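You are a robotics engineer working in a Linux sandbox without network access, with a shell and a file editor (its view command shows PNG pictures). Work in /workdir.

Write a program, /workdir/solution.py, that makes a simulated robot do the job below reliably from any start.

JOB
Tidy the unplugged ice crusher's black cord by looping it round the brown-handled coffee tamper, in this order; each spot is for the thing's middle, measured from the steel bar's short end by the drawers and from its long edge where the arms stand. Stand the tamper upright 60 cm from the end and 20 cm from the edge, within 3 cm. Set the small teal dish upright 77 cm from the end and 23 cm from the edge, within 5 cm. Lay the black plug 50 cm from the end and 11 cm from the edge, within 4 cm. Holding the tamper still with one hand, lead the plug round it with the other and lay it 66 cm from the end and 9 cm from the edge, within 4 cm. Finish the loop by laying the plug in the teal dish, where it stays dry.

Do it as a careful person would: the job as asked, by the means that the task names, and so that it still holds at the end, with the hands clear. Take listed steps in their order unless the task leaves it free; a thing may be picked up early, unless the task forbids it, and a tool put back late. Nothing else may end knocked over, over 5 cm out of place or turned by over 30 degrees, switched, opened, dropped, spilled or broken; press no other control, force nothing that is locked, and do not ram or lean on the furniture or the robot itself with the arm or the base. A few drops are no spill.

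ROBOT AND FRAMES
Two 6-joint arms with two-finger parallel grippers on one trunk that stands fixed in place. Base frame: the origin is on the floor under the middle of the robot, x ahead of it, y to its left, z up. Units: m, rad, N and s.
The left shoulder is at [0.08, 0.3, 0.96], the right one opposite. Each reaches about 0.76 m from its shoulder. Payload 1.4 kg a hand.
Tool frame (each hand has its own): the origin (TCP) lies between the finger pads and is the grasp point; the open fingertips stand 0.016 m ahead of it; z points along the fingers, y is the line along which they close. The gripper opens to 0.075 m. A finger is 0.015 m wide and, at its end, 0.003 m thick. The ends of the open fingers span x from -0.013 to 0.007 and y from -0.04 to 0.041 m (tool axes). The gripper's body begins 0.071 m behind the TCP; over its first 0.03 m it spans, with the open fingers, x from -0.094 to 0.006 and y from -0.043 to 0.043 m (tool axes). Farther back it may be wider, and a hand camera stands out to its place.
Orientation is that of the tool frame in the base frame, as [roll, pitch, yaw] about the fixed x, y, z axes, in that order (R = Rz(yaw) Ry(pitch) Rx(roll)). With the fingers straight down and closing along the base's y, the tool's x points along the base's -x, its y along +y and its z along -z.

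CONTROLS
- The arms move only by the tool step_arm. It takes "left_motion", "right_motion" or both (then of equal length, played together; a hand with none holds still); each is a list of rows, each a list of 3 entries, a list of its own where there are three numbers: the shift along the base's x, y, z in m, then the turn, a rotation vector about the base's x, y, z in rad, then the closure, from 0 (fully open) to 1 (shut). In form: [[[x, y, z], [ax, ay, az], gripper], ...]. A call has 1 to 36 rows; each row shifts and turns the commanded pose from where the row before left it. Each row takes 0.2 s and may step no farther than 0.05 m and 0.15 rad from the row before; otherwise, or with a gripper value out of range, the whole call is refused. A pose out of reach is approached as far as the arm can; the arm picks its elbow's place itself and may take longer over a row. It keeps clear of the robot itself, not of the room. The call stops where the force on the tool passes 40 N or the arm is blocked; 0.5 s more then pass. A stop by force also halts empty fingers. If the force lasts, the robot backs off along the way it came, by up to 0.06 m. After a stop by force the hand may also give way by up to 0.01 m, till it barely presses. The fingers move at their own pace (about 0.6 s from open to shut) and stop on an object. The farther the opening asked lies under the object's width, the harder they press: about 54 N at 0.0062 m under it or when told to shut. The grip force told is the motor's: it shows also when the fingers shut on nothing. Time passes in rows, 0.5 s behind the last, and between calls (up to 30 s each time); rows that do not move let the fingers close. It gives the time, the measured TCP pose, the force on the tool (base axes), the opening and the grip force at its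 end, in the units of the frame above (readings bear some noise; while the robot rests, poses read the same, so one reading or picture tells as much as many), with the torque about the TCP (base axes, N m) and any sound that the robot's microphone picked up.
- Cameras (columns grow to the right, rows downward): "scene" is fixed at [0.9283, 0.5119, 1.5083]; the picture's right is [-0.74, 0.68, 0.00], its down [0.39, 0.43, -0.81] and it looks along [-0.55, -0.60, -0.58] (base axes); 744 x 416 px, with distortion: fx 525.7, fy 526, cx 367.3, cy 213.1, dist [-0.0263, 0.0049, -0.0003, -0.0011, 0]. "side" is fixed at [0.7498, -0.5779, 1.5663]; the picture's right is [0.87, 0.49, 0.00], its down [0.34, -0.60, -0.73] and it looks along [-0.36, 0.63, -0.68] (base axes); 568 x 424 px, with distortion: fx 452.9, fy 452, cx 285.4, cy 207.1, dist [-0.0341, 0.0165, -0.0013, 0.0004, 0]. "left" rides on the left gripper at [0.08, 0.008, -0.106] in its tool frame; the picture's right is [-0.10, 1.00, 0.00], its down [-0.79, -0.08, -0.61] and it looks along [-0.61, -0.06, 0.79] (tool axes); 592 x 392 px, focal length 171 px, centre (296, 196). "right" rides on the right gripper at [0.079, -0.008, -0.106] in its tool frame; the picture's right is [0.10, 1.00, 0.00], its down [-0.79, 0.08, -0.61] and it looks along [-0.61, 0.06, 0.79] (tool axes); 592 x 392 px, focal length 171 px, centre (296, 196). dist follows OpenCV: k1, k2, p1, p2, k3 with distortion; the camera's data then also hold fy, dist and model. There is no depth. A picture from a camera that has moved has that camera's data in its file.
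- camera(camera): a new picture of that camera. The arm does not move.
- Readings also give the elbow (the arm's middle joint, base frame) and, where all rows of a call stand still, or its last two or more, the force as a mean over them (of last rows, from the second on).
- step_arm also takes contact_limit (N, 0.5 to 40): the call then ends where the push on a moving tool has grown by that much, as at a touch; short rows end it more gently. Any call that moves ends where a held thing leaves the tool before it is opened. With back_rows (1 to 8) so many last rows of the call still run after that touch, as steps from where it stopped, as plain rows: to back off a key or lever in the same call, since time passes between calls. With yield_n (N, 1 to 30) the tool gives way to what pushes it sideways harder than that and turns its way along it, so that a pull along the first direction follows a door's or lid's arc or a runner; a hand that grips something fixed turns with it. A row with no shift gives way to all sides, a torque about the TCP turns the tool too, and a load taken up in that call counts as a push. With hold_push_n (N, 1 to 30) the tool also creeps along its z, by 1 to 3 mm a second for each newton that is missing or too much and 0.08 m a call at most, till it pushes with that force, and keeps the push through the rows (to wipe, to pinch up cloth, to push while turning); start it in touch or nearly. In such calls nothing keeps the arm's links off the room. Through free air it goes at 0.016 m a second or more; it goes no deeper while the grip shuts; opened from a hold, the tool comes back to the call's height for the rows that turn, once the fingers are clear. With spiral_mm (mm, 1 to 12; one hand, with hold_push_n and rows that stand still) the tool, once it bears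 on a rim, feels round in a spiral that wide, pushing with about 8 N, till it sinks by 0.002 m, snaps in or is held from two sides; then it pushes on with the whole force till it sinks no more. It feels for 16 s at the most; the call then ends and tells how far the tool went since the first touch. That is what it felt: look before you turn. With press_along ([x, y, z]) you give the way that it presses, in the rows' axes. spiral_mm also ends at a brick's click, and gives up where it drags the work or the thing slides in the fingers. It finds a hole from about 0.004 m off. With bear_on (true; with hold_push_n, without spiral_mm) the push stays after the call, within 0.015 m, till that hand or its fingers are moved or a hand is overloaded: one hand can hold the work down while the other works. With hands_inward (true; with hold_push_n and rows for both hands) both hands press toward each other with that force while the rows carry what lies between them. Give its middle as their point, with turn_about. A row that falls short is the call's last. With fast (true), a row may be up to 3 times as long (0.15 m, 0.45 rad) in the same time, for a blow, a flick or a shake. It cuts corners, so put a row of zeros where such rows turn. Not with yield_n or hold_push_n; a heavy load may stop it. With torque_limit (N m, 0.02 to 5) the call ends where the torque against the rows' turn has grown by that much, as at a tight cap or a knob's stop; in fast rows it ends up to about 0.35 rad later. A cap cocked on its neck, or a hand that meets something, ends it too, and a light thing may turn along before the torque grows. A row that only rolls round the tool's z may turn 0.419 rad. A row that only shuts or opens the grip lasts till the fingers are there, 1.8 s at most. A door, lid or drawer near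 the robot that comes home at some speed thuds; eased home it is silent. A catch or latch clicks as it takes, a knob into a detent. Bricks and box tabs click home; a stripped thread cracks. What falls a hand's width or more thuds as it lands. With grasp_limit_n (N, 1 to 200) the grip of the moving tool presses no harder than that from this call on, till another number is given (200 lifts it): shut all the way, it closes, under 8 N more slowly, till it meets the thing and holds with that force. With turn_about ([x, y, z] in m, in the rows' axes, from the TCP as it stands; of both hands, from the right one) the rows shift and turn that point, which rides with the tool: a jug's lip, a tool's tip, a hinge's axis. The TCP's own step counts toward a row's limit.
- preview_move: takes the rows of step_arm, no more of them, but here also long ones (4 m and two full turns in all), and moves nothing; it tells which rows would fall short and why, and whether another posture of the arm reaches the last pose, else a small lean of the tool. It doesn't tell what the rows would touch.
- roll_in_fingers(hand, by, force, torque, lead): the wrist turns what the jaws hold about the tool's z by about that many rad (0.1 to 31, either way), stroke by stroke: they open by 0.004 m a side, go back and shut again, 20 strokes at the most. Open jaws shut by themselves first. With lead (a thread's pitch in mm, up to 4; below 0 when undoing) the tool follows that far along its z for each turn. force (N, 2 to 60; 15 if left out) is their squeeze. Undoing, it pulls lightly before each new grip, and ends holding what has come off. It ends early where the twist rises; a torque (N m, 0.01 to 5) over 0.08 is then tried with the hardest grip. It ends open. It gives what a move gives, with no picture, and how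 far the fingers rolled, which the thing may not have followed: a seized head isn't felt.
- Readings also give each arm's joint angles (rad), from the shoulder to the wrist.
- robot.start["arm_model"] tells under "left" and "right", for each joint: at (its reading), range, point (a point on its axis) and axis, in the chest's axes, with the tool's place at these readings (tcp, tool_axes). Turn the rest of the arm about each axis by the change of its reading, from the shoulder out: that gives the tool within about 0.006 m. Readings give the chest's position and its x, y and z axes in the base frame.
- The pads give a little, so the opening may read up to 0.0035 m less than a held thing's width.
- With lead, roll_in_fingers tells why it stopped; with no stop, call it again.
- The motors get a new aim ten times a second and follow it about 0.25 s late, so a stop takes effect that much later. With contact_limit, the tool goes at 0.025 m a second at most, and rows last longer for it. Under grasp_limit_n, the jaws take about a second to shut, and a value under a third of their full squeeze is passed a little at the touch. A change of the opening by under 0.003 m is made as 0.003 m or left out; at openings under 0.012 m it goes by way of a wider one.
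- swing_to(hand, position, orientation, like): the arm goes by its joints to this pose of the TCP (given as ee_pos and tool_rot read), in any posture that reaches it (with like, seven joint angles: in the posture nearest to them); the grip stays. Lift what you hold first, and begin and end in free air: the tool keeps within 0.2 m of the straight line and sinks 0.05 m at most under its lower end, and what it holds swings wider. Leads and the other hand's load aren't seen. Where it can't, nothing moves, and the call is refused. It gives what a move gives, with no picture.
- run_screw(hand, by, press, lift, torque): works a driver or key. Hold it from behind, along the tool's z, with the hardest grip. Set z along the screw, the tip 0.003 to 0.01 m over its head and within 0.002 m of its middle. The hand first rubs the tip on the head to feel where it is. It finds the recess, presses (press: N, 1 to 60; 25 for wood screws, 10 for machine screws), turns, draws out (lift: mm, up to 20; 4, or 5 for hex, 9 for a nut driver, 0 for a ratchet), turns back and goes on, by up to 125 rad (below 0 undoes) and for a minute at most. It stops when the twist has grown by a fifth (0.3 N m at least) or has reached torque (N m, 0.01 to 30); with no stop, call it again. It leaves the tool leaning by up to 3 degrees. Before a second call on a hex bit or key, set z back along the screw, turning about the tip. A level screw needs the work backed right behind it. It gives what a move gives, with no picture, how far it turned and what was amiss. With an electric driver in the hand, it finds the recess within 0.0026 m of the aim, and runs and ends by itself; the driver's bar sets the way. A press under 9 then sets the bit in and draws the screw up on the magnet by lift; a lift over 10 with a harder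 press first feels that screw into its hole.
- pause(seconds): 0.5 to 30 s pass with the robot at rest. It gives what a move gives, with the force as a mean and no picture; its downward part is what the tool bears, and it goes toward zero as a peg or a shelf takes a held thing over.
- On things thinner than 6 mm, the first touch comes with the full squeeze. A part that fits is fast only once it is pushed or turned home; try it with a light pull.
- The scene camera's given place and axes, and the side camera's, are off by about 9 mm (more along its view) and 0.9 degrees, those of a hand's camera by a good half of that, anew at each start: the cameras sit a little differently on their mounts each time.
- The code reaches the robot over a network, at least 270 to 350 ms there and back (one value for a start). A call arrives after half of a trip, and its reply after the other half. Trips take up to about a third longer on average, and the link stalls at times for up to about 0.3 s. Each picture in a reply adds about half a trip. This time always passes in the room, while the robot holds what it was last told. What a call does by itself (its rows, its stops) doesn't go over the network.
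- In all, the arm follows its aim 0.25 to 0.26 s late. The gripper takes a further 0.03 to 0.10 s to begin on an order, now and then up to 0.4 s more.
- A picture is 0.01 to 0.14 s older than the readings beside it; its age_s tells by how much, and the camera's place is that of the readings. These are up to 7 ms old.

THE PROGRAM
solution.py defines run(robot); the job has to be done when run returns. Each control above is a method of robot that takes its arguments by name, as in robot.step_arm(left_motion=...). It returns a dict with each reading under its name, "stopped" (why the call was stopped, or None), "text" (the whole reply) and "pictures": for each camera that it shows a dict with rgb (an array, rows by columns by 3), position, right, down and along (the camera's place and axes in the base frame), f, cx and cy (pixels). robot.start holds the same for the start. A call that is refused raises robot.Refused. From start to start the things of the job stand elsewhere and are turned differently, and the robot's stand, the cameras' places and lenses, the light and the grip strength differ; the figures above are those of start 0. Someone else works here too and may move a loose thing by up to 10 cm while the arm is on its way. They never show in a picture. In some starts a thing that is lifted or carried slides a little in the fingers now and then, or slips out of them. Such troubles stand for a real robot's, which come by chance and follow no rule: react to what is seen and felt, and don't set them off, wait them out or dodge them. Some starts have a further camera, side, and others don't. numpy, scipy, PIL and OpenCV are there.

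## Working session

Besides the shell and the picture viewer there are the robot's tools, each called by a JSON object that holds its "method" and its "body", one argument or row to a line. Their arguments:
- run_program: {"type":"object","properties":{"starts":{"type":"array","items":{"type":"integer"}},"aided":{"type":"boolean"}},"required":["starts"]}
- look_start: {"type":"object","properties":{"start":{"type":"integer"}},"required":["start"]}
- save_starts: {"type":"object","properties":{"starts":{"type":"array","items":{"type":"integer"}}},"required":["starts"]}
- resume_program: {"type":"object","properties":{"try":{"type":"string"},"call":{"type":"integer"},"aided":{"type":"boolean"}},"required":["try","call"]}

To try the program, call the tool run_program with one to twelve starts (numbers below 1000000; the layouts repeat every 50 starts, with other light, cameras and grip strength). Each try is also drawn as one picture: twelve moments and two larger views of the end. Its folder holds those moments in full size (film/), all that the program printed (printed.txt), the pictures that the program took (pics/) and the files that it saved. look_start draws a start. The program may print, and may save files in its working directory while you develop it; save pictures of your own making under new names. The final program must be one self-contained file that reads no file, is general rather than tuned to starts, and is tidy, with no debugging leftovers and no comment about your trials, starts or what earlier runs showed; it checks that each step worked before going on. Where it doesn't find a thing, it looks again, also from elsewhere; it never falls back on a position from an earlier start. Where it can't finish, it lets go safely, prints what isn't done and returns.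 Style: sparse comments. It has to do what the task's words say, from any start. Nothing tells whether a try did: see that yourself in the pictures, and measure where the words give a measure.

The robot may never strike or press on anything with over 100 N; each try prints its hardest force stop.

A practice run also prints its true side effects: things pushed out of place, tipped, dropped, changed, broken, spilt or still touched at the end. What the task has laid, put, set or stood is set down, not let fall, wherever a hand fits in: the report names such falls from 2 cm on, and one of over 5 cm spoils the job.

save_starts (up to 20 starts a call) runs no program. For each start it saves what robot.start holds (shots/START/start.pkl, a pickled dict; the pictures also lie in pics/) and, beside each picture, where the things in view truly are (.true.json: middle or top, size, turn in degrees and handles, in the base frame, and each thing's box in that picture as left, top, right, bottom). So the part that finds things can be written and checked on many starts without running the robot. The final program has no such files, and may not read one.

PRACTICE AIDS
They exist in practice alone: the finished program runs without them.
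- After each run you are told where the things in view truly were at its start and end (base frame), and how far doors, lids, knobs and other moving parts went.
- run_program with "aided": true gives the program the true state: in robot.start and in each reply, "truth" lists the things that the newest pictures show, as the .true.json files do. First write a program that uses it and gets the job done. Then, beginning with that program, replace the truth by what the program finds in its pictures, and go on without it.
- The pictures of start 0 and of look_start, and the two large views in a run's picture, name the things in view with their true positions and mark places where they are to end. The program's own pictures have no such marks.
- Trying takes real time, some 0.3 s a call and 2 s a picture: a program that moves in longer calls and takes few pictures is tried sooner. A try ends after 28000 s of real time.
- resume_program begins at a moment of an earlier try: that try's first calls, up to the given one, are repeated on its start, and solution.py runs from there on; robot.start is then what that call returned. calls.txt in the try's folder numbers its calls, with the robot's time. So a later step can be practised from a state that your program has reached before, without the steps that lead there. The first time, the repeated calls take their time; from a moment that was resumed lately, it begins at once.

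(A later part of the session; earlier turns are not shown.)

```bash
cd /workdir; cat src/e_view.py src/f_eyes.py
```

```text
# ---------------------------------------------------------------- pictures

# One open finger in tool axes: its straight edges, and the corners of its bulk and of the gripper's body.
FINGER_EDGES = np.array([[(6, 37.5, 14), (12, 37.5, -40)], [(-9.5, 37.5, 8), (-39.5, 37.5, -35)],
                         [(6, 41, 14), (9, 43.4, -15)], [(9, 43.4, -15), (12, 50.3, -40)]]) / 1000
FINGER = np.array([(7, 37, 17), (-9, 37, 17), (7, 42, 17), (15, 37, -58), (-58, 37, -58), (15, 58, -58)]) / 1000
BODY = np.array([(x, y * side, z) for x, y, z in ((15, 58, -55), (30, 35, -105), (-58, 40, -62)) for side in (1, -1)]) / 1000
MIRROR = np.array([1, -1, 1])


def doubled(normals):
    x, y = np.moveaxis(unit(normals), -1, 0)
    return np.stack([x * x - y * y, 2 * x * y], -1)


class View:
    def __init__(self, picture):
        self.origin, self.f = np.array(picture["position"], float), picture["f"]
        self.axes = np.array([picture[key] for key in ("right", "down", "along")], float)
        self.centre = np.array([picture["cx"], picture["cy"]], float)
        self.rgb = picture["rgb"]
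        self.shade = np.log(cv2.GaussianBlur(self.rgb.astype(np.float32), (0, 0), 0.8) + 20)
        self.clear = np.ones(self.rgb.shape[:2], np.float32)
        detail = self.shade - 0.9 * cv2.GaussianBlur(self.shade, (0, 0), 3)
        dx, dy = cv2.Sobel(detail, -1, 1, 0) / 8, cv2.Sobel(detail, -1, 0, 1) / 8
        xx, yy, xy = (dx * dx).mean(2), (dy * dy).mean(2), (dx * dy).mean(2)
        # Edges by their doubled angle and by their way uphill, each as strong as the strongest near it.
        scale = (cv2.dilate(xx + yy, np.ones((5, 5))) + 0.022 ** 2)[..., None]
        uphill = np.dstack([dx.mean(2), dy.mean(2)])
        self.edges = np.dstack([xx - yy, 2 * xy, uphill * np.linalg.norm(uphill, axis=2, keepdims=True)]) / scale

    def blurred(self, pixels):
        return cv2.GaussianBlur(self.edges * self.clear[..., None], (0, 0), pixels)

    def scale(self, at):
        """Pixels to the metre at a place."""
        return self.f / max((at - self.origin) @ self.axes[2], 0.05)

    def project(self, points):
        local = (points - self.origin) @ self.axes.T
        return np.where(local[..., 2:] > 0.02, self.centre + self.f * local[..., :2] / np.maximum(local[..., 2:], 0.02), -1e4)

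    def rays(self, pixels):
        return unit((pixels - self.centre) / self.f @ self.axes[:2] + self.axes[2])

    @staticmethod
    def sample(image, pixels):
        flat = pixels.reshape(-1, 2).astype(np.float32)
        rows = np.resize(flat, (len(flat) // 1024 + 1, 1024, 2))
        values = cv2.remap(image, rows, None, cv2.INTER_LINEAR).reshape((-1,) + image.shape[2:])
        return values[:len(flat)].reshape(pixels.shape[:-1] + image.shape[2:])

    def straightness(self, points, edges):
        """How well rows of points along straight lines lie on edges of the picture, and how clear each point is."""
        pixels = self.project(points)
        along = doubled(np.gradient(pixels, axis=-2))
        return -(self.sample(edges, pixels)[..., :2] * along).sum(-1), self.sample(self.clear, pixels)

    def hide(self, corners):
        pixels = self.project(corners)
        hull = cv2.convexHull(np.round(pixels).astype(np.int32))
        if pixels.min() > -1e4:
            cv2.fillConvexPoly(self.clear, hull, 0)
            cv2.polylines(self.clear, [hull], True, 0, 3)

    def squaring(self, spread):
        """The turn of the camera that sets the room's straight lines along the base's axes, and how many agree."""
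        grey = 255 * ((cv2.cvtColor(self.rgb, cv2.COLOR_RGB2GRAY) + 4.0) / 259) ** 0.6
        ends = cv2.createLineSegmentDetector().detect(grey.astype(np.uint8))[0].reshape(-1, 2, 2)
        lengths = np.linalg.norm(ends[:, 0] - ends[:, 1], axis=1)
        keep = (lengths > 10) & (self.sample(self.clear, ends).mean(1) > 0.7)
        (first, last), lengths = self.rays(ends[keep].transpose(1, 0, 2)), lengths[keep]
        normals = unit(np.cross(first, last))
        slack = np.maximum(0.35 / lengths, 0.004)[:, None] * np.sqrt(np.maximum(1 - unit(first + last) ** 2, 0.02)) + 0.002

        def support(turns, blur):
            misses = (np.einsum("gij,nj->gni", turn(turns), normals) ** 2 / (slack ** 2 + blur ** 2)).min(-1)
            return np.exp(-misses / 2) @ np.minimum(lengths, 80) - 8 * (turns ** 2).sum(1) / spread ** 2

        turns = spread * grid(*[np.linspace(-2.5, 2.5, 11)] * 3)
        turns = turns[np.argsort(-support(turns, 0.3 * spread))[:5]]
        for guess in turns:
            for blur in np.geomspace(0.3 * spread, 0.001, 10):
                turned, variance = normals @ turn(guess).T, slack ** 2 + blur ** 2
                pick = np.arange(len(turned)), (turned ** 2 / variance).argmin(1)
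                slopes = np.cross(turned, np.eye(3)[pick[1]])
                weighted = slopes.T / variance[pick] / (1 + turned[pick] ** 2 / variance[pick] / 2) ** 2
                guess -= np.linalg.solve(weighted @ slopes + np.eye(3) / spread ** 2,
                                         weighted @ turned[pick] + guess / spread ** 2)
        agree = support(turns, 0.002)
        return turns[agree.argmax()], agree.max()

    def outline(self, parts, count=72):
        """Points along the outline of convex parts, their outward normals, and its length, all in pixels."""
        pixels = self.project(np.concatenate(parts))
        low, scale = pixels.min(0), 140 / max(np.ptp(pixels, axis=0).max(), 1)
        mask = np.zeros((146, 146), np.uint8)
        for part in np.split((((pixels - low) * scale + 3) * 16).astype(np.int32), np.cumsum([len(p) for p in parts[:-1]])):
            cv2.fillConvexPoly(mask, cv2.convexHull(part), 1, 8, 4)
        rim = max(cv2.findContours(mask, cv2.RETR_EXTERNAL, cv2.CHAIN_APPROX_NONE)[0], key=len)[:, 0]
        index = np.arange(count) * len(rim) // count + np.arange(-2, 3)[:, None]
        near = (rim[index % len(rim)] - 3) / scale + low
        along = near[3] + near[4] - near[0] - near[1]
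        return near[1:4].mean(0), unit(along[:, ::-1] * [-1, 1]), np.linalg.norm(along, axis=1).mean() * len(rim) / 6


class Camera:
    """A hand's camera. Its pictures show how it sits on the hand, and the bias of the arm's joints."""

    def __init__(self, arm, picture):
        self.arm, self.shift, self.fingers = arm, np.zeros(3), []
        self.errors, self.doubt = np.zeros(9), np.diag(np.radians([0.4, 0.2, 0.2, 3, 1.5, 2.6, 0.4, 0.4, 0.4]) ** 2)
        self.blank = self.in_tool(picture)
        self.seat(self.blank)
        self.hide_hand(self.blank)
        self.blank.clear = cv2.erode(self.blank.clear, np.ones((25, 25)), borderValue=0)

    def in_tool(self, picture):
        view, (p, R) = View(picture), self.arm.read
        view.origin, view.axes = (view.origin - p) @ R, view.axes @ R
        return view

    def seat(self, view):
        """Finds the camera's shift on its mount from where the open fingers show."""
        self.fingers.append(view.edges)
        sharp = np.mean(self.fingers, 0)
        soft = cv2.GaussianBlur(sharp, (0, 0), 2)
        ends = np.concatenate([FINGER_EDGES, FINGER_EDGES * MIRROR])
        points = np.linspace(ends[:, 0], ends[:, 1], 16, axis=1)
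        self.shift = np.zeros(3)
        for span, edges in ((0.016, soft), (0.003, soft), (0.0012, sharp)):
            shifts = self.shift + grid(*[np.linspace(-span, span, 11)] * 3)
            self.shift = shifts[view.straightness(points - shifts[:, None, None], edges)[0].sum((1, 2)).argmax()]

    def hide_hand(self, view):
        view.origin += self.shift
        finger = FINGER + [0, (self.arm.width - OPEN) / 2, 0]
        for part in (finger, finger * MIRROR, BODY):
            view.hide(part)

    def view(self, picture):
        arm, view = self.arm, self.in_tool(picture)
        if arm.width > OPEN - 0.002 and len(self.fingers) < 6:
            self.seat(view)
        self.hide_hand(view)
        mounted, R = view.axes, arm.pose[1]
        view.axes = mounted @ (R @ turn(self.errors[6:])).T
        slopes = np.hstack([arm.joint_axes().T, R])
        expected = slopes @ self.doubt @ slopes.T + 0.005 ** 2 * np.eye(3)
        turned, support = view.squaring(1.3 * np.sqrt(expected.diagonal().max()) + 0.005)
        gain = self.doubt @ slopes.T @ np.linalg.inv(expected + (0.01 * 500 / max(support, 1)) ** 2 * np.eye(3))
        self.errors = self.errors + gain @ turned
        self.doubt = self.doubt - gain @ slopes @ self.doubt + 0.0005 ** 2 * np.eye(9)
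        arm.set_bias(self.errors[:6])
        view.turned, view.support = turned, support  #DEV
        p, R = arm.pose
        view.origin, view.axes = p + R @ view.origin, view.axes @ turn(turned).T
        return view


# ---------------------------------------------------------------- finding things

def lathe(*profile):
    ring = heading(np.radians(np.arange(0, 360, 15)))
    rings = [(radius * ring + z * UP) / 1000 for z, radius in profile]
    return [np.vstack(pair) for pair in zip(rings, rings[1:])]


# The outlines of each round thing, as heights and radii in mm.
SHAPES = {"tamper": [lathe((13, 13), (40, 10), (69, 18.6), (88, 11)), lathe((0, 27.5), (13, 27.5))],
          "dish": [lathe((0, 29), (36, 45)), lathe((35.9, 45), (36, 45))],
          "jigger": [lathe((0, 21.5), (31, 12), (86, 24))]}
# How much redder than the top round it each one shows.
TINTS = {"tamper": (-0.3, 0.3), "dish": (-1.0, -0.15), "jigger": (0.25, 1.0)}
PLUG_BOX, PLUG_BEVEL = np.array([0.0143, 0.0164, 0.0086]), 0.003
PLUG_TURNS = Rotation.from_euler("ZXY", grid(np.arange(0, 360, 30), [-80, -55, -28, 0, 25], np.arange(0, 360, 30)), degrees=True).as_matrix()
# The straight edges of the crusher, from the middle of its front's foot.
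CRUSHER_EDGES = np.array([[(0, -85, z), (0, 85, z)] for z in (2, 16, 150, 230)]
                         + [[(0, y, z), (0, y, z + 120)] for y in (-89, 89) for z in (20, 160)]
                         + [[(5, y, z), (190, y, z)] for y in (-90, 90) for z in (2, 14)]) / 1000


def around(at, radius, step):
    places = at + grid(*[np.arange(-radius, radius + step / 2, step)] * 2, [0])
    return places[apart(places, at) < radius + step]


def bar_edge(view, starts, along):
    """The last of these parallel lines on the bar's top that is an edge."""
    fit, clear = view.straightness(starts[:, None] + np.linspace(0, 1, 120)[:, None] * along, view.edges)
    fit = (fit * clear).sum(1) / np.maximum(clear.sum(1), 40)
    peaks = np.flatnonzero((fit == ndimage.maximum_filter1d(fit, 7)) & (fit > np.maximum(0.7 * ndimage.maximum_filter1d(fit, 61), 0.31)))
    return starts[max(peaks[peaks > peaks[-1] - 9], key=fit.__getitem__)] if len(peaks) else None


def find_crusher(views, places):
    points = np.linspace(CRUSHER_EDGES[:, 0], CRUSHER_EDGES[:, 1], 10, axis=1)

    def scores(places, yaw, fields):
        fits = [view.straightness(places[:, None, None] + points @ yawed(yaw).T, edges) for view, edges in zip(views, fields)]
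        return sum((fit * clear).sum((1, 2)) for fit, clear in fits) / (sum(clear.sum((1, 2)) for _, clear in fits) + 40)

    near = around(places[scores(places, 0.0, [view.blurred(1.2) for view in views]).argmax()], 0.015, 0.002)
    fits = np.array([scores(near, yaw, [view.edges for view in views]) for yaw in np.radians(np.arange(-12, 13, 2))])
    return near[fits.max(0).argmax()], fits.max()


class Outline:
    """A shape's outlines in a view, pinned at its distance so that they can be tried at places near by."""

    def __init__(self, view, shape, at, axes=np.eye(3), count=72):
        shape = [[part @ axes.T + at for part in parts] for parts in shape]
        pixels, normals, lengths = zip(*(view.outline(parts, count // (1 + k)) for k, parts in enumerate(shape)))
        normals, middle = np.vstack(normals), np.concatenate(shape[0]).mean(0) - view.origin
        rays = view.rays(np.vstack(pixels) - 0.35 * normals)
        self.view, self.features = view, np.hstack([0.6 * doubled(normals), 0.4 * normals])
        self.points = view.origin + rays * (middle @ middle / (rays @ middle))[:, None] - at
        self.length = lengths[0] / view.scale(at)

    def fit(self, places, edges):
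        pixels = self.view.project(places[:, None] + self.points)
        clear = self.view.sample(self.view.clear, pixels)
        fit = np.einsum("pnk,nk->pn", self.view.sample(edges, pixels), self.features)
        return (fit * clear).sum(1) / np.maximum(clear.sum(1), 0.85 * len(self.points))


def sighted(view, at, across, deep, count):
    """Places round a point, spread across the line of sight and along it."""
    ray = unit(at - view.origin)
    side = unit(np.cross(ray, view.axes[1]))
    steps = grid(*[np.linspace(-across, across, count)] * 2, [-deep, 0, deep])
    return at + steps @ np.array([side, np.cross(ray, side), ray])


def redness(view, points):
    shade = view.sample(view.shade, view.project(points))
    return np.median(shade[:, 0] - shade[:, 1])


def find_round(view, name, places, step):
    """The best fit of a round thing's shape and colour at these places."""
    soft, scores = view.blurred(np.clip(0.002 * view.scale(places.mean(0)), 1, 2.5)), np.zeros(len(places))
    cells = np.floor(places / (14 * step)) @ [1, 1000, 0]
    for cell in np.unique(cells):
        inside = cells == cell
        scores[inside] = Outline(view, SHAPES[name], places[inside].mean(0), count=48).fit(places[inside], soft)
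    found = []
    for _ in range(5):
        at = places[scores.argmax()]
        scores[apart(places, at) < 0.02] = -1
        for across, edges in ((0.005, soft), (0.002, soft), (0.002, view.edges), (0.001, view.edges)):
            near = sighted(view, at, across, 1.5 * across, 7)
            fit = Outline(view, SHAPES[name], at).fit(near, edges) - 0.012 * ((near[:, 2] - TOP) / 0.003) ** 2
            at = near[fit.argmax()]
        ring = heading(np.radians(np.arange(0, 360, 20)))
        inner = 0.03 * ring + 0.034 * UP if name == "dish" else np.outer(np.linspace(0.04, 0.075, 9), UP)
        tint = redness(view, at + inner) - redness(view, at + 0.075 * ring)
        found.append((fit.max() - max(TINTS[name][0] - tint, tint - TINTS[name][1], 0), at))
    return max(found, key=lambda option: option[0])


class PlugModel:
    """The plug as rods: its body's bevelled edges, its pins, and the sleeve and cord that leave along -y."""

    def __init__(self):
        rods = []
        for along in range(3):
            for signs in grid([-1, 1], [-1, 1]):
                faces = np.delete(np.eye(3), along, 0) * signs[:, None]
                rods.append((faces.sum(0) * PLUG_BOX, np.eye(3)[along], PLUG_BOX[along] + 0.001, PLUG_BEVEL, faces, 4, 1, 1))
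        for side in (-1, 1):
            faces = np.zeros((2, 3))
            rods += [((x, 0, -0.022), side * UP, 0.009, 0.002, faces, 3, 1, 0) for x in (-0.0095, 0.0095)]
            rods += [((0, y, 0), (0, side, 0), 0.006, radius, faces, 2, 1, 1) for y, radius in ((-0.027, 0.0052), (-0.04, 0.0035))]
< truncated lines 277-320 >
...)


def rough_poses(view, edges, centre):
    """For each of the plug's attitudes, its best middle near the line of sight to a point, and the fit there."""
    pixels, features = PLUG.template(view, np.tile(centre, (len(PLUG_TURNS), 1)), PLUG_TURNS)
    rays = sighted(view, centre, 0.009, 0, 7)[::3] - view.origin
    stretch = np.clip((TOP + PLUG.height(PLUG_TURNS)[:, None] - view.origin[2]) / np.minimum(rays[:, 2], -0.01), 0.7, 1.5)
    pixels = view.project(view.origin + rays)[:, None] + (pixels - view.project(centre))[:, None] / stretch[..., None, None]
    fits = np.einsum("hsnk,hnk->hs", view.sample(edges, pixels), features)
    pick = fits.argmax(1)
    return view.origin + stretch[np.arange(len(pick)), pick, None] * rays[pick], fits.max(1)


def find_plug(views, places, twist=None):
    """The best fit of the plug near these places in all views together: its score, its middle and its axes."""
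    centres = places + 0.025 * UP
    soft = [view.blurred(np.clip(0.0016 * view.scale(centres.mean(0)), 0.8, 2.5)) for view in views]
    sharp = [view.blurred(0.5) for view in views]

    def pooled(values, middles):
        shown = sum(view.sample(view.clear, view.project(middles)) for view in views)
        return sum(values) / np.maximum(shown, min(len(views), 1.25))

    def likely(middles, axes):
        gap = (middles[:, 2] - PLUG.height(axes) - TOP) / 0.003
        odds = -0.022 * np.log1p(gap ** 2) - 0.004 * np.minimum(gap, 0) ** 2 + 0.05 * (np.minimum(axes[:, 2, 2], 0.7) - 0.7)
        return odds if twist is None else odds - 0.012 * np.minimum(wrap(bearing(-axes[..., 1]) - twist) ** 2 / 0.3, 4)

    def score(middles, axes, fields):
        templates = [PLUG.template(view, middles, axes) for view in views]
        fits = [(view.sample(edges, pixels) * features).sum((1, 2)) for view, edges, (pixels, features) in zip(views, fields, templates)]
        return pooled(fits, middles) + likely(middles, axes)

    spots = pooled([blobs(view, edges, centres) for view, edges in zip(views, soft)], centres)
    sight = unit(centres - views[-1].origin) * np.linalg.norm(centres.mean(0) - views[-1].origin)
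    options, best = [], spots.max()
    while len(options) < 4 * len(views) and spots.max() >= 0.7 * best:
        k = spots.argmax()
        spots[np.linalg.norm(sight - sight[k], axis=1) < 0.016] = -1
        for view, edges in zip(views, soft):
            middles, fits = rough_poses(view, edges, centres[k])
            order = np.argsort(-fits - likely(middles, PLUG_TURNS))[:40]
            options.append((middles[order], PLUG_TURNS[order]))
    middles, axes = map(np.concatenate, zip(*options))
    scores, rng = score(middles, axes, soft), np.random.default_rng(0)
    for keep, spread, fields in ((32, 1.0, soft), (20, 0.7, soft), (10, 0.5, sharp), (4, 0.25, sharp)):
        order = np.argsort(-scores)[:keep]
        middles, axes = middles[order], axes[order]
        for _ in range(5):
            steps = spread * rng.normal(size=(keep, 30, 7)) * (rng.random((keep, 30, 7)) < 0.5) * (np.arange(30) > 0)[:, None]
            deeper = 0.04 * steps[..., 3:4] * (middles - views[rng.integers(len(views))].origin)[:, None]
            tried = (middles[:, None] + 0.0015 * steps[..., :3] + deeper).reshape(-1, 3)
            turned = (turn(0.15 * steps[..., 4:]) @ axes[:, None]).reshape(-1, 3, 3)
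            fits = score(tried, turned, fields)
            pick = fits.reshape(keep, 30).argmax(1) + 30 * np.arange(keep)
            scores, middles, axes = fits[pick], tried[pick], turned[pick]
    return scores.max(), middles[scores.argmax()], axes[scores.argmax()]


def darker(view, points, along):
    """How much these points look like a dark cord that runs this way, from about 0 to 1."""
    across = np.cross(along, unit(points - view.origin))
    pixels = view.project(points)
    aside = view.project(points + 0.0065 * unit(across)) - pixels
    aside *= np.maximum(2.6 / np.maximum(np.linalg.norm(aside, axis=-1, keepdims=True), 0.1), 1)
    middle, *sides = view.sample(view.shade[..., 1], np.array([pixels, pixels + aside, pixels - aside]))
    depth, clear = np.minimum(*sides) - middle, view.sample(view.clear, pixels)
    seen = np.maximum(depth / (np.abs(depth) + 0.1), -0.2) * np.minimum(1.4 * np.linalg.norm(across, axis=-1), 1)
    return clear * seen + (1 - clear) * 0.25


def trace_cord(views, plug, anchor):
    """The cord's likeliest course from the plug's middle to the crusher, and how well the pictures bear it out."""
    count = 34
    step, bends = CORD / count, grid([-0.55, -0.33, -0.15, 0, 0.15, 0.33, 0.55], [-0.3, 0, 0.3])
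    ways = -pointing(*np.radians(grid(np.arange(0, 360, 8), np.arange(0, 125, 12)).T))[..., 2]
    points, scores = plug + RELIEF * ways, np.zeros(len(ways))
    history = [(np.zeros(len(ways), int), points)]
    for left in step * np.arange(count)[::-1]:
        side = unit(np.cross(UP, ways + 1e-6))
        turned = unit(ways[:, None] + bends @ np.stack([side, np.cross(ways, side)], 1))
        turned[..., 2] = np.maximum(turned[..., 2], np.minimum(TOP + 0.0035 - points[:, 2:], 0) / step)
        came, turned = np.repeat(np.arange(len(ways)), len(bends)), unit(turned.reshape(-1, 3))
        ends = points[came] + step * turned
        gains = np.mean([darker(view, ends - share * step * turned, turned) for view in views for share in (0, 0.5)], 0)
        gains = np.minimum(gains, np.where((ends[:, 0] > anchor[0] - 0.012) & (np.abs(ends[:, 1] - anchor[1] - 0.07) < 0.09), 0.2, 1))
        scores = scores[came] + gains - 1.0 * ((turned - ways[came]) ** 2).sum(1) - 2 * np.minimum(ends[:, 2] - TOP, 0.08)
        last = min(left, 0.03)
        short = np.linalg.norm(anchor - [last, 0, 0] - ends, axis=1) - (left - last)
        promise = scores - 120 * np.maximum(short - 0.012, 0) + 2 * turned[:, 0] * (left < 0.02)
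        order = np.argsort(-promise)[:12000]
        cells = np.round(np.c_[ends[order] / [0.004, 0.004, 0.008], 3 * turned[order]]) @ (211.0 ** np.arange(6))
        order = order[np.sort(np.unique(cells, return_index=True)[1])[:2000]]
        points, ways, scores = ends[order], turned[order], scores[order]
        history.append((came[order], points))
    k, course = 0, []
    for came, points in reversed(history):
        course.append(points[k])
        k = came[k]
    return np.array(course + [plug]), (promise.max() - 2) / count


def winding(course):
    """How far a course has turned, seen from above, since it left the crusher."""
    return np.unwrap(np.r_[0, bearing(course[:-1] - course[1:])])[-1]


# The scores from which a fit counts.
SURE = {"tamper": 0.25, "dish": 0.22, "jigger": 0.3, "plug": 0.3, "crusher": 0.12, "cord": 0.42}
BALL = unit(grid(*[[-1.0, 0, 1]] * 3))


class Eyes:
    def __init__(self, rig, plan):
        self.rig, self.plan, self.world, self.things = rig, plan, plan.world, plan.world.things
        self.cameras = {arm: Camera(arm, rig.robot.start["pictures"][side]) for side, arm in rig.arms.items()}
        LOG("start", None, 0, rig.robot.start)  #DEV

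    def view(self, arm):
        view = self.cameras[arm].view(self.rig.picture(arm.side))
        mate = self.rig.arms[SIDES[arm.side == "left"]]
        for centre, radius in zip(*mate.balls(*mate.pose, mate.width)):
            view.hide(centre + 0.85 * radius * BALL)
        KEEP(view, arm)  #DEV
        return view

    def without(self, view, names):
        view = copy.copy(view)
        view.clear = view.clear.copy()
        for name in self.things.keys() & names:
            for part in sum(SHAPES[name], []):
                view.hide(part + self.things[name].at)
        return view

    def vantage(self, arm, points, far, had=()):
        """A pose from which the hand's camera looks steeply down on these points, apart from the views it has had."""
        at, camera = points.mean(0), self.cameras[arm]
        swing, steep, tilt, roll = np.radians(grid(np.arange(-80, 81, 20), np.arange(8, 66, 8), np.arange(10, 61, 10), np.arange(-100, 101, 20))).T
        lens = at - far * pointing(bearing(at - arm.base) + swing, steep)[..., 2]
        R = pointing(bearing(lens - arm.base), tilt) @ yawed(roll)
        p = lens - apply(R, camera.blank.origin)
        seen = camera.blank.sample(camera.blank.clear, camera.blank.project((points - p[:, None]) @ R)).mean(1)
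        cost = self.plan.strain(arm, p, R, OPEN) + 2.5 * steep ** 2 + 10 * (1 - seen) + 0.12 * roll ** 2 + 60 * np.maximum(TOP + 0.11 - p[:, 2], 0)
        cost += 30 * np.maximum(lens[:, 0] - self.world.crusher[0] + 0.08, 0)
        for view in had:
            cost += 2 * np.exp(-(np.linalg.norm(lens - view.origin, axis=1) / (0.28 * far)) ** 2)
        mate = self.rig.arms[SIDES[arm.side == "left"]]
        centres, radii = mate.balls(*mate.pose, mate.width)
        line_of_sight = np.linspace(at, lens, 12, axis=1).reshape(-1, 3)
        cost += 60 * np.maximum(0.03 - (distance.cdist(line_of_sight, centres) - radii).min(1).reshape(-1, 12).min(1), 0)
        if cost.min() < 8 or far > 0.6:
            return p[cost.argmin()], R[cost.argmin()]
        return self.vantage(arm, points, far + 0.05, had)

    def places(self, view, near, radius):
        """Places on the bar within a radius that this view looks down on, and their spacing."""
        step = np.clip(0.011 * np.linalg.norm(near - view.origin), 0.0025, 0.005)
        places = around(np.r_[near[:2], TOP], radius, step)
        return places[(places[:, 0] > self.world.lip - 0.01) & (self.world.off_crusher(places) > 0.012)
                      & (unit(places - view.origin)[:, 2] < -0.33)
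                      & (np.abs(view.project(places + 0.025 * UP) - view.centre) < view.centre).all(1)], step

    def sight(self, views, name, near, radius, twist=None):
        """The best fit of a thing within a radius of a place: of a round thing in the last view, of the plug in all."""
        view = views[-1]
        places, step = self.places(view, near, radius)
        if name == "plug":
            places = places[(apart(places, self.things["dish"].at) > 0.04) & (apart(places, self.things["tamper"].at) > 0.04)]
        if not len(places):
            return Thing(name, near, 0.0)
        if name != "plug":
            score, at = find_round(view, name, places, step)
            return Thing(name, np.r_[at[:2] - 0.0025 * unit(at - view.origin)[:2], TOP], score)
        score, middle, axes = find_plug([self.without(view, {"tamper", "jigger"}) for view in views], places, twist)
        middle = middle - 0.002 * unit(middle - view.origin)
        twist = bearing(-axes[:, 1]) if twist is None else twist + wrap(bearing(-axes[:, 1]) - twist)
        return Thing(name, np.r_[middle[:2] - 0.0095 * axes[:2, 2], TOP], score + 0.08 * (len(views) > 1), middle, axes, twist)

    def update(self, views, name, radius):
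        """Looks for a thing where it should be, then farther off; tells whether it is seen."""
        old = self.things[name]
        found = self.sight(views, name, old.at, 0.035, old.twist)
        found.score += 0.05 * (apart(found.at, old.at) < 0.014)
        if found.score < SURE[name] + 0.08:
            found = max(found, self.sight(views, name, old.at, radius, old.twist), key=lambda thing: thing.score)
        SAW(found, old)  #DEV
        if found.score > SURE[name]:
            self.things[name] = found
            if name == "plug" and apart(found.at, old.at) > 0.025:
                self.world.cord = None
        return found.score > SURE[name]

    def survey(self, views, corner):
        """Finds the bar's edges and what stands on it in a view from each hand and one of its corner; names what is missing."""
        world = self.world
        lips = [bar_edge(view, grid(np.arange(0.2, 0.62, 0.001), [view.origin[1] - 0.3], [TOP]), [0, 0.6, 0]) for view in views + [corner]]
        NOTE("lips", lips)  #DEV
        lips = np.array([lip[0] for lip in lips if lip is not None])
        agreeing = (np.abs(lips[:, None] - lips) < 0.015).sum(1) > 1
        if not agreeing.any():
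            return "bar's long edge"
        world.lip = lips[agreeing].mean()
        end = bar_edge(corner, grid([world.lip + 0.02], np.arange(-1, -0.3, 0.001), [TOP]), [0.4, 0, 0])
        if end is None:
            return "bar's short end"
        world.end = end[1]
        if _TRUTH: NOTE("edges err", (1000 * (np.array([world.lip + 0.36, world.end + 1.143]) - _TRUTH["steel bar top"]["top"][:2])).round())  #DEV
        crusher, score = find_crusher(views, world.spot((0, 0)) + grid(np.arange(0.1, 0.55, 0.005), np.arange(0.2, 1.1, 0.005), [0]))
        if score < SURE["crusher"]:
            return "ice crusher"
        world.crusher = crusher
        for name in SHAPES:
            for view in views:
                found = self.sight([view], name, np.r_[world.lip + 0.1, view.origin[1], TOP], 0.42)
                if found.score > (self.things[name].score if name in self.things else SURE[name]):
                    self.things[name] = found
            if name in self.things: SAW(self.things[name], None)  #DEV
        return next((name for name in SHAPES if name not in self.things), None)

    def follow_cord(self, views, radius):
        """Finds the plug and the cord's course to it; tells whether the pictures bear them out."""
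        world, first = self.world, "plug" not in self.things
        world.cord = None
        if first:
            plug = self.sight(views, "plug", world.anchor, CORD + 0.05)
            plug.twist = 1.4 + wrap((plug.twist or 0) - 1.4)
            SAW(plug, None)  #DEV
            if plug.score < SURE["plug"]:
                return False
            self.things["plug"] = plug
        elif not self.update(views, "plug", radius):
            return False
        plug = self.things["plug"]
        course, support = trace_cord([self.without(view, SHAPES) for view in views], plug.middle, world.anchor)
        twist = winding(course)
        NOTE("cord", round(support, 2), round(np.degrees(twist)), "plug", round(np.degrees(plug.twist)))  #DEV
        SAW(plug, None, course)  #DEV
        if support < SURE["cord"]:
            return False
        if abs(wrap(plug.twist - twist)) > 0.8:
            plug = self.sight(views, "plug", plug.at, 0.015, twist)
        plug.twist = twist + wrap(plug.twist - twist)
        self.things["plug"], world.cord = plug, course
        return True

    def in_dish(self, views):
        """Whether the cord runs in over the dish's rim."""
        dish, views = self.things["dish"].at, [self.without(view, SHAPES) for view in views]
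        course, support = trace_cord(views, dish + 0.025 * UP, self.world.anchor)
        self.world.cord = course if support > SURE["cord"] else None
        near, along = np.abs(apart(course, dish) - 0.068) < 0.023, unit(np.gradient(course, axis=0))
        NOTE("rim", np.mean([darker(view, course[near], along[near]) for view in views]), support)  #DEV
        return np.mean([darker(view, course[near], along[near]) for view in views]) > 0.48
```

```bash
cd /workdir; cat src/g_job.py; cat dev/devlog.py dev/devtail.py
```

```text
# ---------------------------------------------------------------- the job

TRAVEL, CARRY, CREEP = 0.035, 0.013, 0.008
# Places for the plug while the cord is made ready, well away from the job's spots.
HANDOVER, REST = (0.06, 0.75), (0.09, 0.58)
# Each thing's spot, how far from it the thing may be seen, and where it is aimed.
SPOTS = {"tamper": (TAMPER_SPOT, 0.018, TAMPER_SPOT), "dish": (DISH_SPOT, 0.034, (0.222, 0.778))}


class Job:
    def __init__(self, robot):
        self.rig = Rig(robot)
        self.left, self.right = self.arms = [self.rig.arms[side] for side in SIDES]
        self.world = World()
        self.things = self.world.things
        self.plan = Planner(self.world, self.rig.arms)
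        self.eyes = Eyes(self.rig, self.plan)
        self.done = 0
        _J[0] = self  #DEV

    def go(self, arm, p, R):
        for _ in range(3):
            if not self.rig.follow(arm, self.plan.route(arm, p, R), TRAVEL):
                return
        raise Trouble(f"the {arm.side} arm is blocked")

    def home(self, arm):
        pose = arm.outward(0.27, 10 if arm is self.left else -10, 1.1, 28)
        if np.linalg.norm(arm.pose[0] - pose[0]) > 0.04:
            self.go(arm, *pose)

    # ---- looking

    def survey(self):
        for arm in self.arms:
            p, R = arm.pose
            self.rig.straight(arm, np.r_[p[:2], max(0.97, p[2])], R, TRAVEL, tries=1)
        for reach, swing, z, tilt in ((0.3, 0, 1.11, 30), (0.27, 10, 1.16, 34), (0.28, -8, 1.07, 24)):
            for arm in self.arms:
                self.go(arm, *arm.outward(reach, swing - 10 * (arm is self.left), z, tilt))
            views = [self.eyes.view(arm) for arm in self.arms]
            p, R = self.right.outward(reach + 0.13, swing - 28, z, tilt + 4)
            self.go(self.right, p, R @ yawed(np.radians(80)))
            missing = self.eyes.survey(views, self.eyes.view(self.right))
            if not missing:
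                return
        if missing != "jigger":
            raise Trouble(f"the {missing} was not found")

    def view_of(self, arm, points, far, had=()):
        self.go(arm, *self.eyes.vantage(arm, points, far, had))
        return self.eyes.view(arm)

    def find(self, arm, name):
        """Looks for a thing from where the hand is, then from one vantage after another."""
        views = [self.eyes.view(arm)]
        for far, radius in ((0, 0.13), (0.22, 0.13), (0.24, 0.15), (0.33, 0.2), (0.4, 0.4), (0.45, 0.5)):
            if far:
                views.append(self.view_of(arm, around(self.things[name].at, 0.3 * far, 0.03), far, views))
            if self.eyes.update(views[-2:], name, radius):
                return self.things[name]
        raise Trouble(f"the {name} is not to be seen where it can be taken")

    def inspect(self, arm, *by_way_of):
        """Finds the plug from above and traces the cord if it shows; gives the last view."""
        world, views = self.world, []
        for far, radius in ((0.34, 0), (0.34, 0.13), (0.28, 0.2), (0.3, 0.3), (0.42, 0.5)):
            plug = self.things.get("plug")
            ends = np.array([plug.at if plug else world.spot((0.12, 0.42)), np.r_[world.anchor[:2] - [0.05, 0], TOP]])
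            places = [*np.linspace(*ends, 3), *map(world.spot, by_way_of)]
            views.append(self.view_of(arm, np.vstack([around(at, 0.08, 0.04) for at in places]), far, views))
            if radius and self.eyes.follow_cord(views[-3:], radius):
                break
        if "plug" not in self.things:
            raise Trouble("the plug was not found")
        SEE()  #DEV
        return views[-1]

    def looped(self, at):
        """Whether the cord, as far as it was seen, goes round a place the right way."""
        if self.world.cord is not None: NOTE("wrap", np.degrees(self.world.wrapped(at)).round(), apart(self.world.cord, at).min().round(3))  #DEV
        return self.world.cord is None or self.world.wrapped(at) > 0

    def review(self, view):
        """Finds tamper and dish in a view, and looks more closely at one that isn't seen on its spot."""
        for name in SPOTS:
            if not self.eyes.update([view], name, 0.04) or self.misplaced(name):
                self.home(self.right)
                self.go(self.left, *self.eyes.vantage(self.left, around(self.things[name].at, 0.1, 0.03), 0.26))
                self.find(self.left, name)

    def check(self, arm):
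        """Checks the loop, and puts tamper and dish back if they have left their spots."""
        self.review(self.inspect(arm, (0.2, 0.45), (0.17, 0.66)))
        self.home(self.right)
        if not self.looped(self.things["tamper"].at):
            raise Unlooped("the cord does not go round the tamper")
        for name in SPOTS:
            self.stand(name)

    def plug_in_dish(self):
        points, views = np.vstack([around(self.things[name].at, 0.1, 0.04) for name in ("dish", "dish", "tamper")]), []
        for far in (0.3, 0.32, 0.28):
            views.append(self.view_of(self.left, points, far, views))
            if len(views) == 1:
                self.review(views[0])
            elif self.eyes.in_dish(views[-2:]):
                return True
        return False

    # ---- handling

    def take(self, arm, name, planner, force=200):
        """Grips a thing as the planner says, after a close look, and gives the planned move."""
        self.world.misses = []
        for attempt in range(8):
            thing = self.things[name]
            move = planner(thing)
            if move is None:
                raise NoMove(f"the {arm.side} hand can't move the {name}")
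            NOTE("plan", name, arm.side, move.cost, "tilt", np.degrees(np.arccos(-move.R[0, 2, 2])), "y", move.R[0, :, 1])  #DEV
            self.go(arm, *backed_off(move.p[0], move.R[0]))
            near = arm.pose[0]
            seen = self.find(arm, name)
            shift = seen.centre - thing.centre
            askew = abs((seen.axes[:, 1] - thing.axes[:, 1]) @ move.R[0, :, 1]) if name == "plug" else 0
            if np.linalg.norm(shift) > 0.016 or askew > 0.4 + 0.1 * attempt:
                continue
            move.p[:2] += shift * [1, 1, 0]
            if np.linalg.norm(arm.pose[0] - near) > 0.01:
                self.go(arm, *backed_off(move.p[0], move.R[0]))
            self.rig.fingers(arm, move.opening)
            self.rig.straight(arm, *backed_off(move.p[0], move.R[0], 0.03), tries=1)
            self.rig.straight(arm, move.p[0], move.R[0])
            self.rig.fingers(arm, 0, force)
            self.eyes.view(arm)  #DEV
            if self.holds(arm, name):
                move.p = move.p + arm.pose[0] - move.p[0]
                return move
            print("missed", name, arm.width)  #DEV
            self.world.misses.append(move.R[0])
            self.release(arm, move.opening)
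            self.find(arm, name)
        raise Trouble(f"the {name} could not be gripped")

    def holds(self, arm, name):
        return arm.width > 0.4 * self.things[name].held

    def release(self, arm, opening, rise=0.0):
        self.rig.fingers(arm, opening)
        p, R = arm.pose
        away = backed_off(p, R)[0] + rise * UP
        leant = turn(np.outer(np.arange(0, 0.5, 0.1), unit(np.cross(p - arm.base, UP)))) @ R
        reach = arm.joints(np.tile(away, (len(leant), 1)), leant)[1]
        self.rig.follow(arm, (np.array([p + rise * UP, away]), np.array([R, leant[np.minimum(reach, 0).argmax()]])), CARRY)
        self.rig.fingers(arm, OPEN)

    def carry(self, arm, name, path):
        """Tells whether the thing came along to the path's end."""
        stopped = (self.rig.follow(arm, path, CARRY, 5 if name == "plug" else 36)
                   or self.rig.straight(arm, path[0][-1], path[1][-1], tries=1))
        if stopped: print("carry", stopped[-30:])  #DEV
        return not stopped and self.holds(arm, name)

    def put(self, arm, name, move, first=0, rise=0.0):
        """Makes the rest of a move, or as much of it as goes, and sets the thing down."""
        last = len(move.p) - 1
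        if first == 0:
            self.rig.straight(arm, move.p[1], move.R[1], tries=1)
        if self.holds(arm, name) and self.carry(arm, name, move.part(first + 1, last - 1)):
            self.rig.straight(arm, move.p[last] - 0.002 * UP, move.R[last], CREEP, tries=2)
            self.leave(arm, name, move, last, rise)
        else:
            self.break_off(arm, name, move)

    def break_off(self, arm, name, move):
        """Ends a move early: what is still held goes back to the last free place on its way."""
        p, R = arm.pose
        last = (np.linalg.norm(move.p - p, axis=1) + 0.04 * np.linalg.norm(move.R - R, axis=(1, 2))).argmin()
        if self.holds(arm, name):
            back = max(k for k in range(last + 1) if k < 2 or self.world.free(self.things[name], move.track[k]))
            if back < last:
                self.rig.follow(arm, [part[::-1] for part in move.part(back, last - 1)], CARRY)
            last = back
            self.rig.straight(arm, np.r_[arm.pose[0][:2], move.p[last, 2] - move.track[last, 2] + TOP], arm.pose[1], CREEP, tries=2)
        self.leave(arm, name, move, last)

    def leave(self, arm, name, move, index, rise=0.0):
        thing = self.things[name]
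        SEE("down")  #DEV
        thing.at = np.r_[(move.track[index] + arm.pose[0] - move.p[index])[:2], TOP]
        if name == "plug":
            thing.twist += move.spins[index]
            self.world.cord = None
        self.release(arm, min(OPEN, arm.width + thing.release - thing.held), rise)

    def move(self, arm, name, planner):
        self.put(arm, name, self.take(arm, name, planner))
        return self.find(arm, name)

    def shift(self, name, goal):
        grasps = tamper_grasps if name == "tamper" else dish_grasps
        self.move(self.left, name, lambda thing: self.plan.transfer(self.left, thing, grasps(thing), goal))

    def row(self, place, lift, wish, weight):
        """A point on the plug's way: where, how high, the cord's wished heading there, and the weight of that wish."""
        return np.r_[self.world.spot(place) + lift * UP, np.radians(wish) - self.things["plug"].twist, weight]

    def leading(self, arm, *ways, floor=0.0, into=()):
        """A planner for the first of these ways that the arm can go."""
        def planner(plug):
            for way in ways:
                rows = [self.row(*point) for point in way + [(way[-1][0], floor, *way[-1][2:])]]
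                move = self.plan.lead(arm, plug, np.array([np.r_[plug.at, 0, 0], np.r_[plug.at[:2], rows[0][2], 0, 0]] + rows), into)
                if move:
                    return move
                NOTE("way fails")  #DEV
            return None
        return planner

    # ---- making the cord ready

    def park_tamper(self):
        world, tamper = self.world, self.things["tamper"]
        places = world.spot((0, 0)) + grid(np.arange(0.08, 0.3, 0.02), np.arange(0.8, 1.1, 0.02), [0])
        cost = (apart(places, tamper.at) + 0.5 * apart(places, world.spot(TAMPER_SPOT))
                + 5 * np.maximum(0.13 - apart(places, self.things["dish"].at), 0)
                + 5 * np.maximum(0.19 - apart(places, world.spot(HANDOVER)), 0)
                + 5 * np.maximum(0.26 - apart(places, world.spot(TAMPER_SPOT)), 0)
                + 3 * np.maximum(apart(places, self.left.base) - 0.6, 0))
        for _ in range(4):
            if apart(self.things["tamper"].at, places[cost.argmin()]) > 0.04:
                self.shift("tamper", places[cost.argmin()])
        self.home(self.left)

    def unwinding(self, arm):
        """A planner that pulls the cord out, turns the plug against its curl and lays it between the arms."""
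        def planner(plug):
            twist, (depth, along) = np.degrees(plug.twist), self.world.measures(plug.at)
            most, wish = (max(twist - 230, -60), max(twist - 170, -30)) if twist > -30 else (max(twist, -30),) * 2
            if along > 0.58:
                ways = [[(-0.08, 0.66 if arm is self.left else 0.58)] * 2, [(-0.06, 0.7)] * 2]
            elif twist > 40:
                start = [(0.14, 0.41)] * int(depth > 0.2 and twist > 200)
                ways = [start + [(0.02, 0.47), (-0.1, 0.52), (-0.1, 0.56)], start + [(0.03, 0.52), (-0.07, 0.62), (-0.08, 0.68)]]
            else:
                ways = [[(0.04, 0.6)]]
            return self.leading(arm, *([(place, 0.025, most, 0.3) for place in way] + [(HANDOVER, 0.022, wish, 0.3)] for way in ways))(plug)
        return planner

    def stretching(self, plug):
        """Plans how the left hand pulls the cord out and gives it back, while the right one's fingertips press a bight into it."""
        anchor, rest = self.world.anchor, [(REST, 0.015, -60, 0.6)]
        for direction in np.radians([163, 156, 149]):
            way = [(self.world.measures(anchor + (CORD + RELIEF) * heading(direction)), 0.02, -45, 1), ((0.13, 0.61), 0.02, -70, 0.6)]
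            move = self.leading(self.left, way + [((0.16, 0.57), 0.02, -70, 0.2)] + rest, way + rest,
                                [way[0], ((0.08, 0.6), 0.02, -70, 0.6)] + rest)(plug)
            if move is None:
                continue
            taut, bent = move.marks[2:4]
            index = np.r_[taut, taut:bent + 1, bent]
            ends = (move.track + RELIEF * heading(plug.twist + move.spins))[index]
            span, near, far = apart(ends, anchor), 0.21, np.linspace(0.19, 0.18, len(index))
            angle = np.arccos(np.clip((near ** 2 + span ** 2 - far ** 2) / (2 * near * span), -1, 1))
            tips = anchor + near * heading(bearing(ends - anchor) + angle)
            tips[0] = anchor + near * heading(bearing(ends[0] - anchor) - 0.35)
            tips[-1] += 0.05 * unit(unit(anchor - tips[-1]) + unit(ends[-1] - tips[-1]))
            tips[:, 2] = TOP
            move.poke = self.plan.poke(self.right, tips, (move.p[index], move.R[index]))
            if move.poke:
                return move
        return None

    def hand_over(self):
        for attempt in range(7):
            plug = self.things["plug"]
            if plug.twist < np.radians(80 + 12 * attempt) and self.world.measures(plug.at)[1] > 0.56 and self.stretching(plug):
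                return
            TAG(f"hand{attempt}")  #DEV
            moves = {arm: self.unwinding(arm)(plug) for arm in (self.right, self.left)[:1 + (attempt > 0)]}
            arm = min(moves, key=lambda arm: moves[arm].cost if moves[arm] else np.inf)
            self.move(arm, "plug", self.unwinding(arm))
            self.inspect(arm)
            self.home(arm)
        raise Trouble("the cord could not be unwound")

    def bend_cord(self):
        left, right, rig = self.left, self.right, self.rig
        move = self.take(left, "plug", self.stretching)
        (p, R), (taut, bent) = move.poke, move.marks[2:4]
        if not self.carry(left, "plug", move.part(1, taut)):
            self.break_off(left, "plug", move)
            return
        SEE("taut")  #DEV
        plug = self.things.pop("plug")
        try:
            rig.fingers(right, 0, 10)
            self.go(right, p[0] + 0.07 * UP, R[0])
            rig.straight(right, p[0] + 0.025 * UP, R[0], tries=1)
            aim = p[0] - 0.014 * UP
            rig.straight(right, aim, R[0], CREEP, tries=1)
            NOTE("over", right.pose[0][2] - aim[2])  #DEV
            rig.straight(right, right.pose[0] + max(right.pose[0][2] - aim[2] - 0.004, 0) * UP, R[0], CREEP, tries=1)
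            p[:, 2] += right.pose[0][2] - p[0, 2]
            stopped = rig.together({right: (p[1:-1], R[1:-1]), left: move.part(taut, bent)}, 0.011)
            NOTE("lag", right.pose[0] - p[-2], left.pose[0] - move.p[bent], stopped)  #DEV
            SEE("push")  #DEV
            rig.straight(right, right.pose[0] + p[-1] - p[-2] + 0.01 * UP, R[-1], within=0.025, tries=2)
            self.release(right, 0, 0.04)
            self.home(right)
        finally:
            self.things["plug"] = plug
            self.put(left, "plug", move, bent)

    def match_arms(self, by_left, by_right):
        """Takes up the difference between the two hands' sightings of one thing."""
        offset = (by_left - by_right) * [0.4, 0.7, 0]
        NOTE("offset", offset)  #DEV
        if apart(by_left, by_right) < 0.022:
            self.left.offset += offset
            for name in SPOTS:
                self.things[name].at = self.things[name].at - offset

    def make_bight(self):
        """Lays the cord so that it passes the tamper's spot on the side toward the short end."""
        world, spot = self.world, self.world.spot(TAMPER_SPOT)
        for _ in range(4):
            self.hand_over()
            TAG("bend")  #DEV
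            self.bend_cord()
            seen = self.find(self.left, "plug").at
            self.home(self.left)
            self.inspect(self.right, (0.2, 0.4))
            self.home(self.right)
            if world.cord is None:
                if apart(seen, world.spot(REST)) < 0.05:
                    return
            elif self.looped(spot) and apart(world.cord, spot).min() > 0.04:
                return self.match_arms(seen, self.things["plug"].at)
        raise Trouble("the cord could not be laid round the tamper's spot")

    # ---- the steps

    def misplaced(self, name):
        return apart(self.things[name].at, self.world.spot(SPOTS[name][0])) > SPOTS[name][1]

    def stand(self, name):
        for _ in range(5):
            if not self.misplaced(name):
                return
            self.shift(name, self.world.spot(SPOTS[name][2]))
        raise Trouble(f"the {name} is not on its spot")

    def lay_at(self, spot, aim, ways):
        """Lays the plug with the right hand; tells whether it lies on the spot."""
        for attempt in range(4):
            try:
                miss = self.world.measures(self.move(self.right, "plug", self.leading(self.right, *ways(aim))).at) - spot
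            except NoMove:
                break
            SEE()  #DEV
            if np.linalg.norm(miss) < 0.028 + 0.002 * attempt:
                return True
            if np.linalg.norm(miss) < 0.07:
                aim = aim - np.clip(0.5 * miss, -0.02, 0.02)
        return apart(self.things["plug"].at, self.world.spot(spot)) < 0.033

    def lay_first(self):
        def ways(aim):
            return [[(over, 0.015, -50, 0.05), (aim, 0.012, -50, 0.3)] for over in ((0.225, 0.435), (0.2, 0.44), (0.16, 0.46))]
        self.home(self.left)
        if not self.lay_at(FIRST_SPOT, np.array([0.115, 0.495]), ways):
            raise Trouble("the plug could not be laid on its first spot")

    def hold_tamper(self, aims):
        """Takes hold of the tamper; gives the first aim for the plug at which both hands have room."""
        chosen = None

        def planner(tamper):
            nonlocal chosen
            if self.misplaced("tamper"):
                return None
            holds = [(self.plan.hold(self.left, tamper, self.right, self.row(aim, 0, -65, 1.5)), aim, rank)
                     for rank, aim in enumerate(aims)]
            hold, chosen, _ = min((h for h in holds if h[0]), key=lambda h: h[0].cost + 1.2 * h[2], default=(None,) * 3)
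            return hold

        for _ in range(3):
            self.stand("tamper")
            try:
                self.take(self.left, "tamper", planner, 20)
                return np.array(chosen)
            except NoMove:
                continue
        raise Trouble("the tamper could not be held")

    def lead_round(self):
        def ways(aim):
            start = [((0.085, 0.58), 0.012, -60, 0.1)] * int(self.world.measures(self.things["plug"].at)[1] < 0.56)
            return [start + detour + [(aim, 0.012, -65, 0.5)] for detour in ([(aim + (-0.05, 0.01), 0.012, -60, 0.1)], [])]
        aims = np.array([(0.078, 0.664), (0.07, 0.653), (0.072, 0.64)])
        for _ in range(3):
            aim = self.hold_tamper(aims)
            NOTE("aim", aim)  #DEV
            laid = self.lay_at(SECOND_SPOT, aim, ways)
            self.home(self.right)
            self.release(self.left, OPEN)
            if laid:
                return
            miss = self.world.measures(self.things["plug"].at) - SECOND_SPOT
            aims -= np.clip(0.5 * miss, -0.015, 0.015) * (np.linalg.norm(miss) < 0.07)
            self.lay_first()
            self.home(self.right)
        raise Trouble("the plug could not be laid on its second spot")

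    def lay_in_dish(self):
        def planner(plug):
            way = [((0.15, 0.75), 0.045, -70, 0.2), (self.world.measures(self.things["dish"].at), 0.045, -60, 0.3)]
            return self.leading(self.left, way, way[1:], floor=DISH_FLOOR + 0.008, into=("dish",))(plug)
        for _ in range(5):
            if "plug" in self.things:
                self.put(self.left, "plug", self.take(self.left, "plug", planner), rise=0.025)
            inside = self.plug_in_dish()
            SEE()  #DEV
            if inside:
                self.things.pop("plug", None)
            else:
                self.inspect(self.left)
            if not self.looped(self.things["tamper"].at):
                raise Trouble("the cord does not go round the tamper")
            if inside and not any(map(self.misplaced, SPOTS)):
                return
            for name in SPOTS:
                self.stand(name)
        raise Trouble("the plug is not in the dish")

    def attempt(self):
        self.done = 0
        TAG("park")  #DEV
        self.park_tamper()
        self.make_bight()
        for name in SPOTS:
            TAG(name)  #DEV
            self.stand(name)
            self.done += 1
        for step, arm in ((self.lay_first, self.right), (self.lead_round, self.left)):
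            TAG(f"S{self.done + 1}")  #DEV
            step()
            self.check(arm)
            self.done += 1
        TAG("S5")  #DEV
        self.lay_in_dish()
        self.done += 1

    def run(self):
        self.survey()
        TAG("start")  #DEV
        self.inspect(self.right)
        self.home(self.right)
        try:
            self.attempt()
        except Unlooped:
            self.home(self.left)
            self.attempt()

    def stand_clear(self):
        for arm in self.arms:
            if arm.closure > 0:
                self.release(arm, OPEN)
        for arm in self.arms:
            self.home(arm)


STEPS = ("stand the tamper", "set the dish", "lay the plug on its first spot", "lead it round the tamper", "lay it in the dish")


def run(robot):
    job = Job(robot)
    for part in (job.run, job.stand_clear):
        try:
            part()
        except (Trouble, robot.Refused) as trouble:
            print("Stopped:", trouble)
    if job.done < len(STEPS):
        print("Not done:", "; ".join(STEPS[job.done:]))
import pickle, time
_LOG=[]; _TRUTH={}; _OUT=open('notes.txt','w'); _LAST=[None]; _CAL={}; _TAG=['']; _NOW=[()]; _J=[None]; _OUTS={}
NAMES={'tamper':'coffee tamper','dish':'olive dish','plug':'ice crusher plug','jigger':'copper jigger'}
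def LOG(kind,who,n,reply):
    for t in reply.get('truth') or []: _TRUTH[t['name']]=t
    if kind=='pic': _LOG.append((_TAG[0],reply,_LAST[0])); _NOW[0]=[t['name'] for t in reply.get('truth') or []]
    else:
        _LAST[0]={k:v for k,v in reply.items() if k not in('pictures','arm_model')}
        if kind=='start': _LOG.append(('start',reply,_LAST[0]))
        extra=[l for l in reply['text'].split('\n') if not l.startswith(('left_','right_','clock','chest','left joints','right joints','pictures'))]
        if who: NOTE(' ',kind,who,n,'t',reply['clock'],reply[who+'_ee_pos'],'F',reply[who+'_force'],'w',reply[who+'_gripper_width'],reply[who+'_grip_force'],reply['stopped'] or '',*extra)
def NOTE(*a):
    print(*[np.round(x,3) if isinstance(x,(np.ndarray,float)) else x for x in a],file=_OUT,flush=True)
def TAG(t): _TAG[0]=t; NOTE('==',t)
def KEEP(w,arm):
    _CAL[len(_LOG)-1]=dict(origin=w.origin,axes=w.axes,clear=np.packbits(w.clear>0),turned=w.turned,support=w.support,pose=arm.pose,saw=[])
def UV(at): return (_J[0].world.measures(np.array(at))*1000).round().astype(int)
def SAW(th,old,course=None):
    k=max(_CAL);_CAL[k]['saw'].append(dict(th.__dict__,course=course,old=old and old.at));e=''
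    if NAMES[th.name] in _NOW[0]: e='err '+str(((th.at-_TRUTH[NAMES[th.name]]['centre'])[:2]*1000).round())
    NOTE('saw',k,th.name,round(th.score,2),UV(th.at),'was',old and UV(old.at),'' if th.twist is None else round(np.degrees(th.twist)),e)
def SEE(sub=None):
    j=_J[0];tag=_TAG[0]
    if sub: _TAG[0]=tag+' '+sub
    j.rig.picture('scene');_TAG[0]=tag
    if sub: return
    p=j.things.get('plug');a=[tag,UV(p.at),'th',round(np.degrees(p.twist))] if p else [tag]
    if _TRUTH:
        c=_TRUTH['steel bar top']['top'];o=np.array([c[0]-.375,c[1]-1.143,TOP]);f=lambda n:((np.array(_TRUTH[NAMES[n]]['centre'])-o)*1000).round().astype(int)
        a+=['true',f('plug')]+(['tamper',f('tamper')[:2],'dish',f('dish')[:2]] if tag=='S5' else [])
    elif tag=='S5': a+=['tamper',UV(j.things['tamper'].at),'dish',UV(j.things['dish'].at)]
    NOTE(*a)
    if tag[0]=='S': _OUTS[tag]=a
    else: print(*a)
def DUMP(): [print(*a) for a in _OUTS.values()];pickle.dump(_LOG,open("log.pkl","wb"));pickle.dump(_CAL,open("cal.pkl","wb"))
_run=run
def run(robot):
    try: _run(robot)
    finally: DUMP()
```

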